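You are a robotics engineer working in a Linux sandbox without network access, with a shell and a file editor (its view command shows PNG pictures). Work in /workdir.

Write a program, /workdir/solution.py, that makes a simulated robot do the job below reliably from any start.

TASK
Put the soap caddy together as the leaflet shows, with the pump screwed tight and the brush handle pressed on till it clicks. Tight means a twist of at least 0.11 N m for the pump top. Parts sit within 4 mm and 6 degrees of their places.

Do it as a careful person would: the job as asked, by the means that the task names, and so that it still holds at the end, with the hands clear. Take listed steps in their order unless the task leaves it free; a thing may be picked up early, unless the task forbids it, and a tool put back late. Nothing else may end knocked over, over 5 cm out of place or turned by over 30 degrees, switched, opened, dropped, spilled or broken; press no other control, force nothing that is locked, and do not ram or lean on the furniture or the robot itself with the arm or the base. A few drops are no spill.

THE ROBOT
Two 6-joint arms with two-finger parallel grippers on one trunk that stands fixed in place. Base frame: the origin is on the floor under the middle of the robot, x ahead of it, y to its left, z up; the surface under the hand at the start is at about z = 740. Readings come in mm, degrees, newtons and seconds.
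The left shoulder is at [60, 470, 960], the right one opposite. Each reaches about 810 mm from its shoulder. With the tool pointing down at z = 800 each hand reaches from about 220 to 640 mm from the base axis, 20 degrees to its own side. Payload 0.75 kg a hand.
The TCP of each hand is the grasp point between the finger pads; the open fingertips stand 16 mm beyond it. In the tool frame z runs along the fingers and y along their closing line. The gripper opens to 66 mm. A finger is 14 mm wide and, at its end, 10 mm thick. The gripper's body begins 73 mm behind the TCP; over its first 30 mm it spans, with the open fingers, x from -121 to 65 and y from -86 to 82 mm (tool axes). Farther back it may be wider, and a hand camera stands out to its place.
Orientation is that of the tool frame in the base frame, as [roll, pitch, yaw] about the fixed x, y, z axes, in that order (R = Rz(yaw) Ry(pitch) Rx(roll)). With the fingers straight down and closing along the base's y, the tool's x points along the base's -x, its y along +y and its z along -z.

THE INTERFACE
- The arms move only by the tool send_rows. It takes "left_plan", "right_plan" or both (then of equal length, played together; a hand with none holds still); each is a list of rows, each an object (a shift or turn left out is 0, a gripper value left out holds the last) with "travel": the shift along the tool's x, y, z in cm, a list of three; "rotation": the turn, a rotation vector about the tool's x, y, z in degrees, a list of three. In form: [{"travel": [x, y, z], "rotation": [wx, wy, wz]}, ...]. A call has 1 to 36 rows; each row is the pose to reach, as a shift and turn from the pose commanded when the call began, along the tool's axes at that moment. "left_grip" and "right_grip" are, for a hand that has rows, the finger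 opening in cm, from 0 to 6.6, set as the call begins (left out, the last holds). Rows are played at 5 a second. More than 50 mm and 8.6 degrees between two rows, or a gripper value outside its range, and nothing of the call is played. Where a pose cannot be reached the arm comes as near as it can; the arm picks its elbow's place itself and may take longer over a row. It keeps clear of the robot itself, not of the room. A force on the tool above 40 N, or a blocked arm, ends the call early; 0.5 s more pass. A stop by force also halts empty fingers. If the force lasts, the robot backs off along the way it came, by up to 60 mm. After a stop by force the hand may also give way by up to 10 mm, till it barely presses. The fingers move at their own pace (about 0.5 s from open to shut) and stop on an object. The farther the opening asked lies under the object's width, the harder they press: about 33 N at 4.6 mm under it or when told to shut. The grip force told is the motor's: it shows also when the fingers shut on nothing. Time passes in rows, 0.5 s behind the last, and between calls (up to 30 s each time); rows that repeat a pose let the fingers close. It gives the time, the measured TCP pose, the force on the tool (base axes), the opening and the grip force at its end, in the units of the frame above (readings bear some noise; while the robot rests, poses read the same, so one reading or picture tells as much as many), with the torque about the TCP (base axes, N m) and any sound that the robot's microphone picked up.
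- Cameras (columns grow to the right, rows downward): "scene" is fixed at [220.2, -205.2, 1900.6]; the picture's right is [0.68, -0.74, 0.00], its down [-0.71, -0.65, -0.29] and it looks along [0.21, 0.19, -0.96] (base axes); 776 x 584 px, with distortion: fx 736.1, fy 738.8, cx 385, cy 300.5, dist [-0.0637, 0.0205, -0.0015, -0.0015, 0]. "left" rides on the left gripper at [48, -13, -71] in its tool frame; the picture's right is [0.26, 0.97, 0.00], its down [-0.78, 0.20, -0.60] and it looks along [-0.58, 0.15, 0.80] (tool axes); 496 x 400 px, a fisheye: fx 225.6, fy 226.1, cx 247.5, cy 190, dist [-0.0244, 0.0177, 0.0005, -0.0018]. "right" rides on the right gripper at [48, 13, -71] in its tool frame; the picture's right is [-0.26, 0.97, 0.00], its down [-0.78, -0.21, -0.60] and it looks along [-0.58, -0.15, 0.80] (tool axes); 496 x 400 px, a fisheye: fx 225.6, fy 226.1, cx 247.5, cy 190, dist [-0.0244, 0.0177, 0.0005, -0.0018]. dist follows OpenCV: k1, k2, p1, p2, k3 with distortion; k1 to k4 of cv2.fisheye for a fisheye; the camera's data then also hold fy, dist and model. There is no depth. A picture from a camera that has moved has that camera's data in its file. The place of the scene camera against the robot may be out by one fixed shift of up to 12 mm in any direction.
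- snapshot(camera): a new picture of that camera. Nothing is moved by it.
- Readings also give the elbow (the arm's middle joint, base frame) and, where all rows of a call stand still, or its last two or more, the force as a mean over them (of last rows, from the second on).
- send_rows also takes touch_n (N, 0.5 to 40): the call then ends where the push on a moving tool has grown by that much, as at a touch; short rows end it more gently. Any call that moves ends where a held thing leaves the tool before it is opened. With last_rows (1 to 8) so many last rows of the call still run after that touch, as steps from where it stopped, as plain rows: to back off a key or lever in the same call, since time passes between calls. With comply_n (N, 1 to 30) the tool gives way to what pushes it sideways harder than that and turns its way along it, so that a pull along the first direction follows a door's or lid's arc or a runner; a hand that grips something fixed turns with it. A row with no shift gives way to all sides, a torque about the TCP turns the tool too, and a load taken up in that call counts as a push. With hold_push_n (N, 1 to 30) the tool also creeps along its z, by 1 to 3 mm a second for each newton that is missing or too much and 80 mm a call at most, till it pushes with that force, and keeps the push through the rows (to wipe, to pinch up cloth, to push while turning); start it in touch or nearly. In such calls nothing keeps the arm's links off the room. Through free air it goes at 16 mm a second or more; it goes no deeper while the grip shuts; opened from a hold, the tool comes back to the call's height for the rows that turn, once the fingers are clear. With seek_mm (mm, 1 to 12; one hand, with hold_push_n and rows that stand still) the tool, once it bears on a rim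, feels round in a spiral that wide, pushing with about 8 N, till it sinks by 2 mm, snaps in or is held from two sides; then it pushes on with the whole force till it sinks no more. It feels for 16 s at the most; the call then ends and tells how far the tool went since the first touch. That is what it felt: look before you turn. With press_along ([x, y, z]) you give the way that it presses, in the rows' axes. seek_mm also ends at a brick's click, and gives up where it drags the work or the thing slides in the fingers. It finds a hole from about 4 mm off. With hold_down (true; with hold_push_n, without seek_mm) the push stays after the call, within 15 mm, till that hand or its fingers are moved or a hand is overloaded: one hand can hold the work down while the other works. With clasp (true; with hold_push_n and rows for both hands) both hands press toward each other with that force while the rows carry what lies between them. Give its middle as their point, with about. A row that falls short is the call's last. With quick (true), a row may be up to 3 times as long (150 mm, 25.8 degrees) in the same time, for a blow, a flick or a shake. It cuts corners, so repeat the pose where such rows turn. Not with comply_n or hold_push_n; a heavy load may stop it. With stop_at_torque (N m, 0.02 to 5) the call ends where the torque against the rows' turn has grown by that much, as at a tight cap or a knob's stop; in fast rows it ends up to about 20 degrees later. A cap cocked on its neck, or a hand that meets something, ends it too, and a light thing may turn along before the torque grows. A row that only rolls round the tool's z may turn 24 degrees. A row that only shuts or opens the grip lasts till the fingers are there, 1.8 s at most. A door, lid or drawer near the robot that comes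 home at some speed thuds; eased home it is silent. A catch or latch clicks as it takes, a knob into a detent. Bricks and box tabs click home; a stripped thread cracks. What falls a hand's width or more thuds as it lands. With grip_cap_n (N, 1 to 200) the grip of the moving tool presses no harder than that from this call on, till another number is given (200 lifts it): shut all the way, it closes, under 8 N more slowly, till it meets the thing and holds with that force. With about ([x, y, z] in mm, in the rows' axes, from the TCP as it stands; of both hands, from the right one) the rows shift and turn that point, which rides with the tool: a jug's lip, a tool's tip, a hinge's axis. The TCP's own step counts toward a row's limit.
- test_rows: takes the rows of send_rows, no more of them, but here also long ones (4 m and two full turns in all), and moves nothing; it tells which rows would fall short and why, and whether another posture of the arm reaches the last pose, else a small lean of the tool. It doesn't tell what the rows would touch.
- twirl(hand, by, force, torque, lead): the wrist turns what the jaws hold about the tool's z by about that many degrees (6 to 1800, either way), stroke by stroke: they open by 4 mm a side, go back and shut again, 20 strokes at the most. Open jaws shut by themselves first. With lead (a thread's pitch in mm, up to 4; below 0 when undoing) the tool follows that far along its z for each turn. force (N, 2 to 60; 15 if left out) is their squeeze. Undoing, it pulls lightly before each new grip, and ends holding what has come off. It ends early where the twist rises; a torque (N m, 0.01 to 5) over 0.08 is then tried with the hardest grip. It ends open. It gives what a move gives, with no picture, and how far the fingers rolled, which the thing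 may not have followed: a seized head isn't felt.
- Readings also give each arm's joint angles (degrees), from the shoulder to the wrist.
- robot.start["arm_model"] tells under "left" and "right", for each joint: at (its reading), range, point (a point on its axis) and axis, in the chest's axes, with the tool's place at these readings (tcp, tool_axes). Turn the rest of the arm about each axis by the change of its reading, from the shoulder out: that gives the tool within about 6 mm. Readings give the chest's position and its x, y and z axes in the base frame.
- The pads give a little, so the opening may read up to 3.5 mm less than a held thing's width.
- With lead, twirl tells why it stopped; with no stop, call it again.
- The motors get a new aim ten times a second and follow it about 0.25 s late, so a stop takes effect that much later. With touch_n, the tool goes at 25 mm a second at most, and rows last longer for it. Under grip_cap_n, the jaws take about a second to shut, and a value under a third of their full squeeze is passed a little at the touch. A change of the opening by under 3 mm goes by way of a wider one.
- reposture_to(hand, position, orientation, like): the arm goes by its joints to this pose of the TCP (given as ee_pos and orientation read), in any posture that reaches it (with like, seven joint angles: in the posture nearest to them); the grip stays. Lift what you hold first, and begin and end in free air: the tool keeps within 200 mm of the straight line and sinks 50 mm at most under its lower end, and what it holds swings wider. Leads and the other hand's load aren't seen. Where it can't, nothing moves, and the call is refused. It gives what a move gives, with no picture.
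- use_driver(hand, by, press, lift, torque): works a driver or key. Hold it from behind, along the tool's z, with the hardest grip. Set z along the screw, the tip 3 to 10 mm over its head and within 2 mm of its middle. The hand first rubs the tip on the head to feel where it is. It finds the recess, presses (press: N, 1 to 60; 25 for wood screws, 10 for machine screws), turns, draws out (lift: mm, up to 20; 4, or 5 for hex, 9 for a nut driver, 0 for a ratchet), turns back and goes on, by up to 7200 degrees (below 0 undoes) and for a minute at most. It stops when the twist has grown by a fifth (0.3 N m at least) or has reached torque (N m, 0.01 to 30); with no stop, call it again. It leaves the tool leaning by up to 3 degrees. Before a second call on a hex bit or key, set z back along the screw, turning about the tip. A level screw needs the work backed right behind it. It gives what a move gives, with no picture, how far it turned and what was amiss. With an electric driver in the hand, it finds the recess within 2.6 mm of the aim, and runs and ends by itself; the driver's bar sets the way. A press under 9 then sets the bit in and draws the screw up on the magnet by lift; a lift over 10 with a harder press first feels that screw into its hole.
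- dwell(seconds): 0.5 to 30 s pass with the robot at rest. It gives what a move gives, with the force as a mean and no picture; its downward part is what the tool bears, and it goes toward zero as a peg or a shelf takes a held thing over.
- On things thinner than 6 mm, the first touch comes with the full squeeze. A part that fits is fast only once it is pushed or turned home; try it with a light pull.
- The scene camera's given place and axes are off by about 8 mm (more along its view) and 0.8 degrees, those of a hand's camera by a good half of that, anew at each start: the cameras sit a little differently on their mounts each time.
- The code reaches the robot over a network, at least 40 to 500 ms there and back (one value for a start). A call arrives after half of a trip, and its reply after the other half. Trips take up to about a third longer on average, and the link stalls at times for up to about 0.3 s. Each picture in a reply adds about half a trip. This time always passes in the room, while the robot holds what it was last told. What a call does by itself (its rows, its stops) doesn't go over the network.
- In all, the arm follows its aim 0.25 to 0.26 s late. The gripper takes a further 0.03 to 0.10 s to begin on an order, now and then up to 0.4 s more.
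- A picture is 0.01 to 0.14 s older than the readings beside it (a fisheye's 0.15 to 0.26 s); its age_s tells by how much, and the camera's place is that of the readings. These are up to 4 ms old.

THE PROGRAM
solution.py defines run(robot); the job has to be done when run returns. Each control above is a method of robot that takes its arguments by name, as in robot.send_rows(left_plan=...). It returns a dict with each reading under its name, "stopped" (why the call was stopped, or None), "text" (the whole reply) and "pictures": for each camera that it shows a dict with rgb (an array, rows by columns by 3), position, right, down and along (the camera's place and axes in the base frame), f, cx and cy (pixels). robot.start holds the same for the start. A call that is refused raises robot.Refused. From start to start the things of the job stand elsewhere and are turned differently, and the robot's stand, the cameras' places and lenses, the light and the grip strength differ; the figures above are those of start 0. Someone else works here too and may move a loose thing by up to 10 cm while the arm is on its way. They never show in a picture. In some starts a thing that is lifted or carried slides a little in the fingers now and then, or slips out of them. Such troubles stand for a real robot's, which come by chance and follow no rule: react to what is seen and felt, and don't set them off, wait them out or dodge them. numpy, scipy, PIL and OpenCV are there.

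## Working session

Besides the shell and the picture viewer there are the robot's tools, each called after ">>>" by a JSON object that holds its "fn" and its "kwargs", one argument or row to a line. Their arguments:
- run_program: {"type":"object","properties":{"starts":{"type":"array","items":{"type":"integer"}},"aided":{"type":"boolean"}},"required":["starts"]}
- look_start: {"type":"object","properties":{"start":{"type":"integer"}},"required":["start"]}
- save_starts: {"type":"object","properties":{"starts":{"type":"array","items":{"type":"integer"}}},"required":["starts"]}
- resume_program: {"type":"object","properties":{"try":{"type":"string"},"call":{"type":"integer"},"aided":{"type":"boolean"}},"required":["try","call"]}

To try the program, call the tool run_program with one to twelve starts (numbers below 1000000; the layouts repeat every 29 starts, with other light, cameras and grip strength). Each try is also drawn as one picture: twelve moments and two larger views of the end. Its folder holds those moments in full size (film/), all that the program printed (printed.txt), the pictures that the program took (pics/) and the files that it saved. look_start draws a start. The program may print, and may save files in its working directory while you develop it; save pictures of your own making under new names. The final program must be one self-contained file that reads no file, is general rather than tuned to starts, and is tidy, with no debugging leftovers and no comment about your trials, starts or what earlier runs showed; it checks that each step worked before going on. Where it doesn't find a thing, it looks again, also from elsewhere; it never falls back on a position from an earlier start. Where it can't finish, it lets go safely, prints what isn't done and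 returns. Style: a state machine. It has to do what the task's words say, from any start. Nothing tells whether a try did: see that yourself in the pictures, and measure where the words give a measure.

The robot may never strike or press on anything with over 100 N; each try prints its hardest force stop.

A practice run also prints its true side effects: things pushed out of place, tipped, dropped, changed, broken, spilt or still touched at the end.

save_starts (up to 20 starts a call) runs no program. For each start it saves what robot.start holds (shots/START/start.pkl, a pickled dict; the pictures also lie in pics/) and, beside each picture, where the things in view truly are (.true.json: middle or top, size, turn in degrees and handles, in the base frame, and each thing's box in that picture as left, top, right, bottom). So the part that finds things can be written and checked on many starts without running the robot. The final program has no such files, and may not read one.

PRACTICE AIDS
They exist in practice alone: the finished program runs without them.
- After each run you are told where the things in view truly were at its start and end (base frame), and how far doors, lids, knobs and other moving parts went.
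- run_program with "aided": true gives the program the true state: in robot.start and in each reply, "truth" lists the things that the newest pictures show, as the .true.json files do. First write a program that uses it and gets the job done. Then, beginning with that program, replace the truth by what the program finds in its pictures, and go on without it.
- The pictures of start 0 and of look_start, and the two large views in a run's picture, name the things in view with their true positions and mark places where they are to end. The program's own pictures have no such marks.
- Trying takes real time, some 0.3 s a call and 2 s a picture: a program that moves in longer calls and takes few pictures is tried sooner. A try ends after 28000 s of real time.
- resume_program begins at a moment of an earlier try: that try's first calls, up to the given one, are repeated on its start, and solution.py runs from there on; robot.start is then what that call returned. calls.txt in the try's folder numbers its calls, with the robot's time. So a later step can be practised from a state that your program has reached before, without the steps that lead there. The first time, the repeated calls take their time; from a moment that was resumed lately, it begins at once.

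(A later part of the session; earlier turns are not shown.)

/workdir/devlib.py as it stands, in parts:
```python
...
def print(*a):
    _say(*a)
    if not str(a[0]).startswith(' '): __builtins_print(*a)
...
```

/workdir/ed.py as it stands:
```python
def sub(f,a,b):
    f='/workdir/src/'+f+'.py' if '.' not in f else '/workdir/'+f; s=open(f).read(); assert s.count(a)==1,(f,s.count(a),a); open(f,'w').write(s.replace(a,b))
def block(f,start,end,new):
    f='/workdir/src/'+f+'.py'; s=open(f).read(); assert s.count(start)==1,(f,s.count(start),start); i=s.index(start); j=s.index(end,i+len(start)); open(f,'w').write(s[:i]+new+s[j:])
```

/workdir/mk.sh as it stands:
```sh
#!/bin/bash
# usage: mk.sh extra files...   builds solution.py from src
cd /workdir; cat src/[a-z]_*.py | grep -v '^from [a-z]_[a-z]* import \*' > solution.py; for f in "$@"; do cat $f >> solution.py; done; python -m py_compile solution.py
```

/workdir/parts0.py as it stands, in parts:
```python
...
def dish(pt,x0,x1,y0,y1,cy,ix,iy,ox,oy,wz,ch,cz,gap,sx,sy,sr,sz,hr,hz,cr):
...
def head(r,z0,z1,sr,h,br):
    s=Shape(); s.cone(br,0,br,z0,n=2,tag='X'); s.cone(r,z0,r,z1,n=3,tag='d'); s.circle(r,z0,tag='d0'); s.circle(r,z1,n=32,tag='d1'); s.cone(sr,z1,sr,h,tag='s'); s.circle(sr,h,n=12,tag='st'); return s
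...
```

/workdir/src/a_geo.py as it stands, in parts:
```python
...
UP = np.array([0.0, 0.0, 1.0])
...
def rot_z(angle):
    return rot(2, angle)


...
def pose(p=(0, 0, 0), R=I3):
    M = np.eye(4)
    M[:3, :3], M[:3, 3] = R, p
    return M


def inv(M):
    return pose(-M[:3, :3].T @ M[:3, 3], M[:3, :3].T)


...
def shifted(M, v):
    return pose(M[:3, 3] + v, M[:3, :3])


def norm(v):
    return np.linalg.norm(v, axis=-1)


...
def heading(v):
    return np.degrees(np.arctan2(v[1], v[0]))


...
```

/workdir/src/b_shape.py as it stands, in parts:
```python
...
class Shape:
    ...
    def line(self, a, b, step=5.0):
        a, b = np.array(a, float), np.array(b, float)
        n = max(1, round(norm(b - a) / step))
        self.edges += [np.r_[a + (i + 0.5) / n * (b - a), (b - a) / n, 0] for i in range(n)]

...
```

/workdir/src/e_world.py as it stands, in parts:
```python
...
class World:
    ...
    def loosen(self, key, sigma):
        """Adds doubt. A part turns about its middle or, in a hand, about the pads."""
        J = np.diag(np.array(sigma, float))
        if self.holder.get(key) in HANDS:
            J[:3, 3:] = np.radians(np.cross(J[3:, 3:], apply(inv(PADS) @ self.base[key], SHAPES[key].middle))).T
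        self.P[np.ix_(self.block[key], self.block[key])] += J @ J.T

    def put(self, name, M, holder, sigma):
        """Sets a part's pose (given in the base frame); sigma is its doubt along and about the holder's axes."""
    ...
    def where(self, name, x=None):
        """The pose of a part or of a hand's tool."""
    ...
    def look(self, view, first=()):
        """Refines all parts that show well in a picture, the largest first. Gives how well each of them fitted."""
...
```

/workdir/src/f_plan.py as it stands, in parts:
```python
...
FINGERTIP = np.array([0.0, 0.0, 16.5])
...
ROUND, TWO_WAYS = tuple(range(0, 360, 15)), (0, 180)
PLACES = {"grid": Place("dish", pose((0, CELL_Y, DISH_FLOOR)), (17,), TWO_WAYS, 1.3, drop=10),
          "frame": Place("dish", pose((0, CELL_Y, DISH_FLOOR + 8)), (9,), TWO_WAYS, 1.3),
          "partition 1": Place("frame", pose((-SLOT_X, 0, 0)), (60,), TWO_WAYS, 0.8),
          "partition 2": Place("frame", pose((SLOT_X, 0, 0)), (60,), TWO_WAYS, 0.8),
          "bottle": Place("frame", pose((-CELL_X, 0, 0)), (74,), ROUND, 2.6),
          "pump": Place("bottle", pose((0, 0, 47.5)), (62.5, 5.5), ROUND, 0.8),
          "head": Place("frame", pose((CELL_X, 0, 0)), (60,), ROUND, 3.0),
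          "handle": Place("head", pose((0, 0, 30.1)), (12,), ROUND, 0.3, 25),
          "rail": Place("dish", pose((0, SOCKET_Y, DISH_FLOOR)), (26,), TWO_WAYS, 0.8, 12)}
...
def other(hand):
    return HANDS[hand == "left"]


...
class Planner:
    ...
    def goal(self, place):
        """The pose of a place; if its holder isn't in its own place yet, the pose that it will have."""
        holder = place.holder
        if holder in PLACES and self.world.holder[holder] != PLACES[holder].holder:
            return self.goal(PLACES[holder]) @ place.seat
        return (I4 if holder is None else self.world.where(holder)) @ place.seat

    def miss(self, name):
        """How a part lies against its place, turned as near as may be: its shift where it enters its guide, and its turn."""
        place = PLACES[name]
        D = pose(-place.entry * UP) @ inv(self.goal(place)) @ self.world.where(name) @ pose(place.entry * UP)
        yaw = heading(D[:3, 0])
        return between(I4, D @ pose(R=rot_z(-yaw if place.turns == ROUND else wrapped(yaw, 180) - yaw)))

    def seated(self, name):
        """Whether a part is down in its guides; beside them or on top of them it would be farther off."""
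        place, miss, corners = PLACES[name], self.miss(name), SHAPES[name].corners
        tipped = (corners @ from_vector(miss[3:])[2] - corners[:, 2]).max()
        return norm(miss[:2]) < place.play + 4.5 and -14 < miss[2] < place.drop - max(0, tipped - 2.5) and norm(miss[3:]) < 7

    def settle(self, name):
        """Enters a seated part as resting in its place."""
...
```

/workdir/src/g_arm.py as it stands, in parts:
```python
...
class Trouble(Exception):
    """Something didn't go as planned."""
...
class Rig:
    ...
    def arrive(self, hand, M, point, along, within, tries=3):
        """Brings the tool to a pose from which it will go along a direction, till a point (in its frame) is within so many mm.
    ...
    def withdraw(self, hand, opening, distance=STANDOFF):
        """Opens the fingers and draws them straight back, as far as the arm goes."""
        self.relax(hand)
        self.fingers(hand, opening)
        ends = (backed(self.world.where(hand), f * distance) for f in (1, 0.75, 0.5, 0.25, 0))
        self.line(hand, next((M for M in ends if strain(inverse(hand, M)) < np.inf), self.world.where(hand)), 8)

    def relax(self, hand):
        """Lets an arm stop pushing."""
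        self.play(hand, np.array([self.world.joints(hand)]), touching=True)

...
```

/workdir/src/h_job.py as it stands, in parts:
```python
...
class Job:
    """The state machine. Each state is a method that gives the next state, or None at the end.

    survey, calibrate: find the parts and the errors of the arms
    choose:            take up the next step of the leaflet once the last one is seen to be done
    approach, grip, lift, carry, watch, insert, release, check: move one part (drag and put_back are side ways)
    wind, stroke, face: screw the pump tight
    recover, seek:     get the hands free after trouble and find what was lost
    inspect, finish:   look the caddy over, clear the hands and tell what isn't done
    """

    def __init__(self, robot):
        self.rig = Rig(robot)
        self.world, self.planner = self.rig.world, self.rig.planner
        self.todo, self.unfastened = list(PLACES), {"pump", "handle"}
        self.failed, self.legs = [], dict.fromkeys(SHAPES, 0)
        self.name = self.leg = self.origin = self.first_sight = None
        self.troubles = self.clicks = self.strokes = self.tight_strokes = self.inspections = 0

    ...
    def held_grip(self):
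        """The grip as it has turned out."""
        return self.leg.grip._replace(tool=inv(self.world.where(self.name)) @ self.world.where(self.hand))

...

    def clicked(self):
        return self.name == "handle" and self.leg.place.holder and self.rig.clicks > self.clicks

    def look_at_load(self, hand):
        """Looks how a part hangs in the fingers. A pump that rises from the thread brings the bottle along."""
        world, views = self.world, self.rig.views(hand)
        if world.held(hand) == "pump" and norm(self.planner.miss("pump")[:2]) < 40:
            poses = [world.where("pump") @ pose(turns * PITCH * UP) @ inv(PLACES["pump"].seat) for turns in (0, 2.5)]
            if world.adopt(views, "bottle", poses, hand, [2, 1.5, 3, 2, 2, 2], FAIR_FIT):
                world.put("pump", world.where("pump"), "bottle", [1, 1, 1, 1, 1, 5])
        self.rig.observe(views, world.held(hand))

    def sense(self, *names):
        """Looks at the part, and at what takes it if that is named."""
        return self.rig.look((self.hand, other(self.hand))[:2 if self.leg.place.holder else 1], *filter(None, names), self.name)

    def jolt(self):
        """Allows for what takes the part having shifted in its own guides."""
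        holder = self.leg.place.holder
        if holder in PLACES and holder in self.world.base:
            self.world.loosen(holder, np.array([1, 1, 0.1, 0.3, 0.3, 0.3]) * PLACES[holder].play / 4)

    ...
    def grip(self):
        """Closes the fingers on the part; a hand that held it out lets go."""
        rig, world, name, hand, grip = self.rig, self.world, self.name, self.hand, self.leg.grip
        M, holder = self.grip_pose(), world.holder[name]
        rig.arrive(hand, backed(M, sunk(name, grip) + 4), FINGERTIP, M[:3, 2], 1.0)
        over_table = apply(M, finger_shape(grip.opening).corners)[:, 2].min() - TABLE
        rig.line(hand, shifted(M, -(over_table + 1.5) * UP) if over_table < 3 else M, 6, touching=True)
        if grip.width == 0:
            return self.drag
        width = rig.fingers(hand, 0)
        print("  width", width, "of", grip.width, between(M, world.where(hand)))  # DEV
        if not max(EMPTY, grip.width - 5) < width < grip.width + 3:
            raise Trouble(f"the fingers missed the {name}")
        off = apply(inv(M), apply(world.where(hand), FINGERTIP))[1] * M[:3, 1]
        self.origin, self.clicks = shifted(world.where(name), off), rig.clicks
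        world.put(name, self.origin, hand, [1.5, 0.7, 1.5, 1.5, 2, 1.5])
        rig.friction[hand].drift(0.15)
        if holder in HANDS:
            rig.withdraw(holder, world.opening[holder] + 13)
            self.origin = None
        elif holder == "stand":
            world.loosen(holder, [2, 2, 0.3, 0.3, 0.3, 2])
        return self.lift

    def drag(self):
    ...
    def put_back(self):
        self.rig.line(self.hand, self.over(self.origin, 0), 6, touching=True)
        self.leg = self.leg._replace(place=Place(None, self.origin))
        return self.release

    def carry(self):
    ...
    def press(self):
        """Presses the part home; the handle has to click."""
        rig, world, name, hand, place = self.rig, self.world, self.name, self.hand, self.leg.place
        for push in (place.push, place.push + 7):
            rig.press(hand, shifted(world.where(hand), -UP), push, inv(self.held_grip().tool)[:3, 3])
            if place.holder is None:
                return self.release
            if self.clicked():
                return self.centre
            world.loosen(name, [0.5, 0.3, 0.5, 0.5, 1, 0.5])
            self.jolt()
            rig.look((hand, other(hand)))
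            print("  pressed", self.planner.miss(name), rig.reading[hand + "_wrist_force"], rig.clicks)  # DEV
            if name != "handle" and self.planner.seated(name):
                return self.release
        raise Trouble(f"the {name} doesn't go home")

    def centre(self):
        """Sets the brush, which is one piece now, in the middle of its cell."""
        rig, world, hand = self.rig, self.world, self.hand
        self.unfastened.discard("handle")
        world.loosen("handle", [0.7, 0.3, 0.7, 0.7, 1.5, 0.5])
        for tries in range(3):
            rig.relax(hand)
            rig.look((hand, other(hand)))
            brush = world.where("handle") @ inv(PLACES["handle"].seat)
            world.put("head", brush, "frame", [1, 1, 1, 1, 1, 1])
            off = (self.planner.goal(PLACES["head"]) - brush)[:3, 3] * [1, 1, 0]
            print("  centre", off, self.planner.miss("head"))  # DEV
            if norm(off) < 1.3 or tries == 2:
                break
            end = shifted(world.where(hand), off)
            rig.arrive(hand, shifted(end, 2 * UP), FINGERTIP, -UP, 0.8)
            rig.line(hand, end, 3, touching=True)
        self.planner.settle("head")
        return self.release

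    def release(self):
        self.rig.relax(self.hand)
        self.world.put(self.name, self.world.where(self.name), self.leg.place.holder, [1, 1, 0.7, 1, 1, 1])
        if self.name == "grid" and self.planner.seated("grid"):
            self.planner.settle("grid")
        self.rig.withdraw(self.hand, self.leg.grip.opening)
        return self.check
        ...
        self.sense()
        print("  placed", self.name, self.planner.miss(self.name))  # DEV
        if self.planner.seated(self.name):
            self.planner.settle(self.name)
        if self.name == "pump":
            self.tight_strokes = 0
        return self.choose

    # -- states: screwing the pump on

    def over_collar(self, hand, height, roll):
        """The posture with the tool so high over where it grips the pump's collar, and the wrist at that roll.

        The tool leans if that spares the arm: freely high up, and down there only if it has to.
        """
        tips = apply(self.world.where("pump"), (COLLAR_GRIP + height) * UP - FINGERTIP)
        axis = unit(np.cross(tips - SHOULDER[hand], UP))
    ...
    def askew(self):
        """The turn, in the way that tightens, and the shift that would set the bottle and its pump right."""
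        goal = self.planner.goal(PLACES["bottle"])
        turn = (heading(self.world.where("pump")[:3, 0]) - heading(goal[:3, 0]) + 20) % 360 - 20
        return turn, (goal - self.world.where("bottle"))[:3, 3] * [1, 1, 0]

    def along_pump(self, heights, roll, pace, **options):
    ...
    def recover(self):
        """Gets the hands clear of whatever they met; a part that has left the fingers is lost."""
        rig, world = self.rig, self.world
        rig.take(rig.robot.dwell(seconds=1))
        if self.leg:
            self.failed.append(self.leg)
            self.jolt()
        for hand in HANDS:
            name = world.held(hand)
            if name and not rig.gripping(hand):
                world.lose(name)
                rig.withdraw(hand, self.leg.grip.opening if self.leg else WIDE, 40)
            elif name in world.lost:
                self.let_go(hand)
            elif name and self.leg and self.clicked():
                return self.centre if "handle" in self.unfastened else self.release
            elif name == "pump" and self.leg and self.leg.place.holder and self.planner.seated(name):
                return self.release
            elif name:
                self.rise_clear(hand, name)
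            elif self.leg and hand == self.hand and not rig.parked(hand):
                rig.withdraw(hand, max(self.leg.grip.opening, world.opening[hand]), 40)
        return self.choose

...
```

```bash
cd /workdir; cat > e9.py <<'E'
from ed import *
sub('f_plan','pose((0, 0, 30.1)), (12,), ROUND, 0.3, 25)','pose((0, 0, 32.1)), (10,), ROUND, 0.3, 25)')
sub('f_plan','''    def seated(self, name):''','''    def off_centre(self, name):
        """The shift that would set the bottle or the brush head in the middle of its cell over the dish."""
        middle = self.goal(PLACES["frame"]) @ PLACES[name].seat
        return (middle - self.world.where(name))[:3, 3] * [1, 1, 0]

    def seated(self, name):''')
sub('h_job','''    def clicked(self):
        return self.name == "handle" and self.leg.place.holder and self.rig.clicks > self.clicks
''','''    def clicked(self):
        """Whether the part is the handle, and has been heard to snap onto the head."""
        if self.name == "handle" and self.leg.place.holder and self.rig.clicks > self.clicks:
            self.unfastened.discard("handle")
        return self.name == "handle" and "handle" not in self.unfastened
''')
sub('h_job','''            world.loosen(holder, [2, 2, 0.3, 0.3, 0.3, 2])
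        return self.lift
''','''            world.loosen(holder, [2, 2, 0.3, 0.3, 0.3, 2])
        return self.centre if self.clicked() else self.lift
''')
block('h_job','''        for push in (place.push, place.push + 7):''','''    # -- states: screwing the pump on''','''        for push in (place.push, place.push + 7):
            if not self.clicked():
                rig.press(hand, shifted(world.where(hand), -UP), push, inv(self.held_grip().tool)[:3, 3])
            if place.holder is None or self.clicked():
                return self.release
            world.loosen(name, [0.5, 0.3, 0.5, 0.5, 1, 0.5])
            self.jolt()
            rig.look((hand, other(hand)))
            print("  pressed", self.planner.miss(name), rig.reading[hand + "_wrist_force"], rig.clicks)  # DEV
            if name != "handle" and self.planner.seated(name):
                return self.release
        raise Trouble(f"the {name} doesn't go home")

    def release(self):
        world, name = self.world, self.name
        self.rig.relax(self.hand)
        world.put(name, world.where(name), self.leg.place.holder, [1, 1, 0.7, 1, 1, 1])
        if self.clicked():
            world.put(name, self.goal(), "head", [0.2, 0.2, 0.3, 0.3, 0.3, 1])
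            world.loosen("head", [1.5, 1.5, 0, 0, 0, 0])
        elif name == "grid" and self.planner.seated(name):
            self.planner.settle(name)
        self.rig.withdraw(self.hand, self.leg.grip.opening)
        return self.check

    def check(self):
        """Looks how the part has come to rest. The brush is gripped again if it stands off the middle of its cell."""
        self.jolt()
        self.sense()
        print("  placed", self.name, self.planner.miss(self.name), self.planner.off_centre("head") if self.clicked() else "")  # DEV
        if self.planner.seated(self.name):
            if self.clicked():
                return self.grip if norm(self.planner.off_centre("head")) > 1.5 + 0.4 * self.nudges else self.choose
            self.planner.settle(self.name)
        if self.name == "pump":
            self.tight_strokes = 0
        return self.choose

    def centre(self):
        """Sets the brush, which is one piece now, in the middle of its cell."""
        rig, world, hand = self.rig, self.world, self.hand
        self.nudges += 1
        world.put("head", world.where("handle") @ inv(PLACES["handle"].seat), "frame", [1, 1, 1, 1, 1, 1])
        off = self.planner.off_centre("head")
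        end = shifted(world.where(hand), off)
        rig.arrive(hand, shifted(end, 2.5 * UP), FINGERTIP, -UP, 0.5)
        rig.line(hand, end, 3, touching=True)
        world.put("head", world.where("handle") @ inv(PLACES["handle"].seat), "frame", [1, 1, 1, 1, 1, 1])
        print("  centre", off, self.planner.off_centre("head"))  # DEV
        self.planner.settle("head")
        return self.release

''')
sub('h_job','''        goal = self.planner.goal(PLACES["bottle"])
        turn = (heading(self.world.where("pump")[:3, 0]) - heading(goal[:3, 0]) + 20) % 360 - 20
        return turn, (goal - self.world.where("bottle"))[:3, 3] * [1, 1, 0]
''','''        turn = (heading(self.world.where("pump")[:3, 0]) - heading(self.world.where("dish")[:3, 0]) + 20) % 360 - 20
        return turn, self.planner.off_centre("bottle")
''')
sub('h_job','''                return self.centre if "handle" in self.unfastened else self.release
''','''                return self.release
''')
sub('h_job','self.troubles = self.clicks = self.strokes = self.tight_strokes = self.inspections = 0','self.troubles = self.clicks = self.nudges = self.strokes = self.tight_strokes = self.inspections = 0')
sub('h_job','''    approach, grip, lift, carry, watch, insert, release, check: move one part (drag and put_back are side ways)
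    wind, stroke, face: screw the pump tight
''','''    approach, grip, lift, carry, watch, insert, press, release, check: move one part
    drag, put_back:    slide a flat part into reach; set a badly held part down again
    wind, stroke, face: screw the pump tight and turn its nozzle to the front
    centre:            set the finished brush in the middle of its cell
''')
E
python e9.py; ./mk.sh devlib.py; grep -n "def between" -A6 src/a_geo.py
```

```text
74:def between(A, B):
75-    """The six numbers that lead from pose A to pose B, in A's axes."""
76-    D = inv(A) @ B
77-    return np.r_[D[:3, 3], to_vector(D[:3, :3])]
78-
79-
80-def shifted(M, v):
```

```bash
cd /workdir; cat > e10.py <<'E'
from ed import *
block('h_job','''    def release(self):''','''    # -- states: screwing the pump on''','''    def release(self):
        world, name = self.world, self.name
        self.rig.relax(self.hand)
        world.put(name, world.where(name), self.leg.place.holder, [1, 1, 0.7, 1, 1, 1])
        if self.clicked():
            self.join_brush()
        elif name == "grid" and self.planner.seated(name):
            self.planner.settle(name)
        self.rig.withdraw(self.hand, self.leg.grip.opening)
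        return self.check

    def check(self):
        """Looks how the part has come to rest. The brush is gripped again if it stands off the middle of its cell."""
        self.jolt()
        self.sense()
        print("  placed", self.name, self.planner.miss(self.name))  # DEV
        if self.clicked():
            self.join_brush()
            print("  brush", self.planner.off_centre("head"))  # DEV
            return self.grip if 1.5 + 0.4 * self.nudges < norm(self.planner.off_centre("head")) < 8 else self.choose
        if self.planner.seated(self.name):
            self.planner.settle(self.name)
        if self.name == "pump":
            self.tight_strokes = 0
        return self.choose

    def centre(self):
        """Lifts the brush a little and sets it down in the middle of its cell."""
        rig, world, hand = self.rig, self.world, self.hand
        self.nudges += 1
        world.put("head", world.where("handle") @ inv(PLACES["handle"].seat), "frame", [1] * 6)
        end = shifted(world.where(hand), self.planner.off_centre("head"))
        rig.arrive(hand, shifted(end, 2.5 * UP), FINGERTIP, -UP, 0.5)
        rig.line(hand, end, 3, touching=True)
        return self.release

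''')
sub('h_job','''    def look_at_load(self, hand):''','''    def join_brush(self):
        """Enters the brush as one piece that stands upright where its handle is."""
        handle, floor = self.world.where("handle"), self.planner.goal(PLACES["head"])[2, 3]
        head = pose([*handle[:2, 3], floor], rot_z(heading(handle[:3, 0])))
        self.world.put("head", head, "frame", [1.5, 1.5, 0.3, 0.3, 0.3, 1])
        self.world.put("handle", head @ PLACES["handle"].seat, "head", [0.2, 0.2, 0.3, 0.3, 0.3, 1])

    def look_at_load(self, hand):''')
E
python e10.py; ./mk.sh devlib.py; for s in 159 165 171; do echo; echo $s; grep -v -E '^    arrive|^   look' runs/039_start$s/trace.txt | cut -c1-150 | grep -B6 -A8 -E '^In '; done
```

```text
159
67 carry frame t=182 real=447
68 watch frame t=187 real=455
69 insert frame t=196 real=472
  hover [ 1.3 -1.9 15.8  0.1  0.1 -0.4] [0.3 0.3 0.2 0.2 0.1 0.2]
  settled [ 0.9  1.4 14.3  0.1 -0.3  0.1]
  lowered -4.0 [ 0.8  0.9  5.1 -0.  -0.7 -0.1]
In insert: the frame catches
80 recover frame t=215 real=509
83 choose frame t=218 real=518
83 carry frame t=218 real=518
84 watch frame t=221 real=521
85 insert frame t=226 real=531
  hover [-0.8 -0.5 13.5 -0.2 -0.  -0.1] [0.3 0.3 0.2 0.2 0.1 0.2]
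  settled [ 0.6  0.4 14.2 -0.   0.  -0. ]
  lowered -4.0 [ 1.5  1.1 -0.   0.3 -0.3 -0.1]
--
  width 17.2 of 18 [ 0.8  0.1 -0.  -0.1 -0.  -0.3]
479 lift rail t=1027 real=1960
  slid [-0.2 -0.5  0.2 -0.3  0.3  0.5] sunk 16.25439582068786 15.803328406604265
480 carry rail t=1027 real=1964
481 watch rail t=1035 real=1980
482 insert rail t=1043 real=1998
In insert: the rail has slid in the fingers
488 recover rail t=1050 real=2019
491 choose rail t=1057 real=2029
491 carry rail t=1057 real=2029
492 watch rail t=1059 real=2034
493 insert rail t=1063 real=2042
  hover [ 0.1 -0.4 30.8  0.2 -0.1 -0.2] [0.3 0.3 0.3 0.2 0.1 0.1]
  settled [ 0.3  0.3 27.7  0.1 -0.1 -0.1]
  lowered 12.0 [-0.1  0.4 12.9  0.2 -0.1  0. ]

165
183 carry partition 1 t=489 real=857
184 watch partition 1 t=495 real=864
185 insert partition 1 t=502 real=878
  hover [ 0.1  0.3 65.   0.2 -0.1  0.1] [0.2 0.2 0.2 0.2 0.2 0.2]
  settled [-0.1 -0.3 59.7 -0.1 -0.1  0.1]
  lowered 46.0 [-1.2  2.2 55.2  0.8  0.4  0.2]
In insert: the partition 1 catches
196 recover partition 1 t=524 real=918
199 choose partition 1 t=528 real=928
199 carry partition 1 t=528 real=928
200 watch partition 1 t=532 real=932
201 insert partition 1 t=536 real=943
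  hover [ 1.7 -1.1 60.8 -0.4 -0.6  0.1] [0.3 0.3 0.2 0.2 0.1 0.2]
  settled [ 0.5  0.4 64.7  0.2  0.   0.2]
  lowered 46.0 [-0.8  0.4 49.4  0.   0.4  0.2]

171
161 carry partition 2 t=418 real=802
162 watch partition 2 t=423 real=807
163 insert partition 2 t=430 real=820
  hover [-0.6  1.1 65.7  0.1  0.4 -0.2] [0.3 0.3 0.2 0.2 0.2 0.2]
  settled [-0.   0.2 62.3  0.   0.3 -0.1]
  lowered 46.0 [-1.1  1.1 57.5  0.6  0.4  0.4]
In insert: the partition 2 catches
172 recover partition 2 t=446 real=845
175 choose partition 2 t=450 real=854
175 carry partition 2 t=450 real=854
176 watch partition 2 t=453 real=857
177 insert partition 2 t=458 real=866
  hover [-0.7  0.1 65.1  0.1  0.1  0.1] [0.2 0.3 0.2 0.2 0.2 0.2]
  settled [-0.1  0.3 64.5 -0.1  0.1 -0.1]
  lowered 46.0 [ 0.2  0.5 47.2  0.2 -0.   0.1]
```

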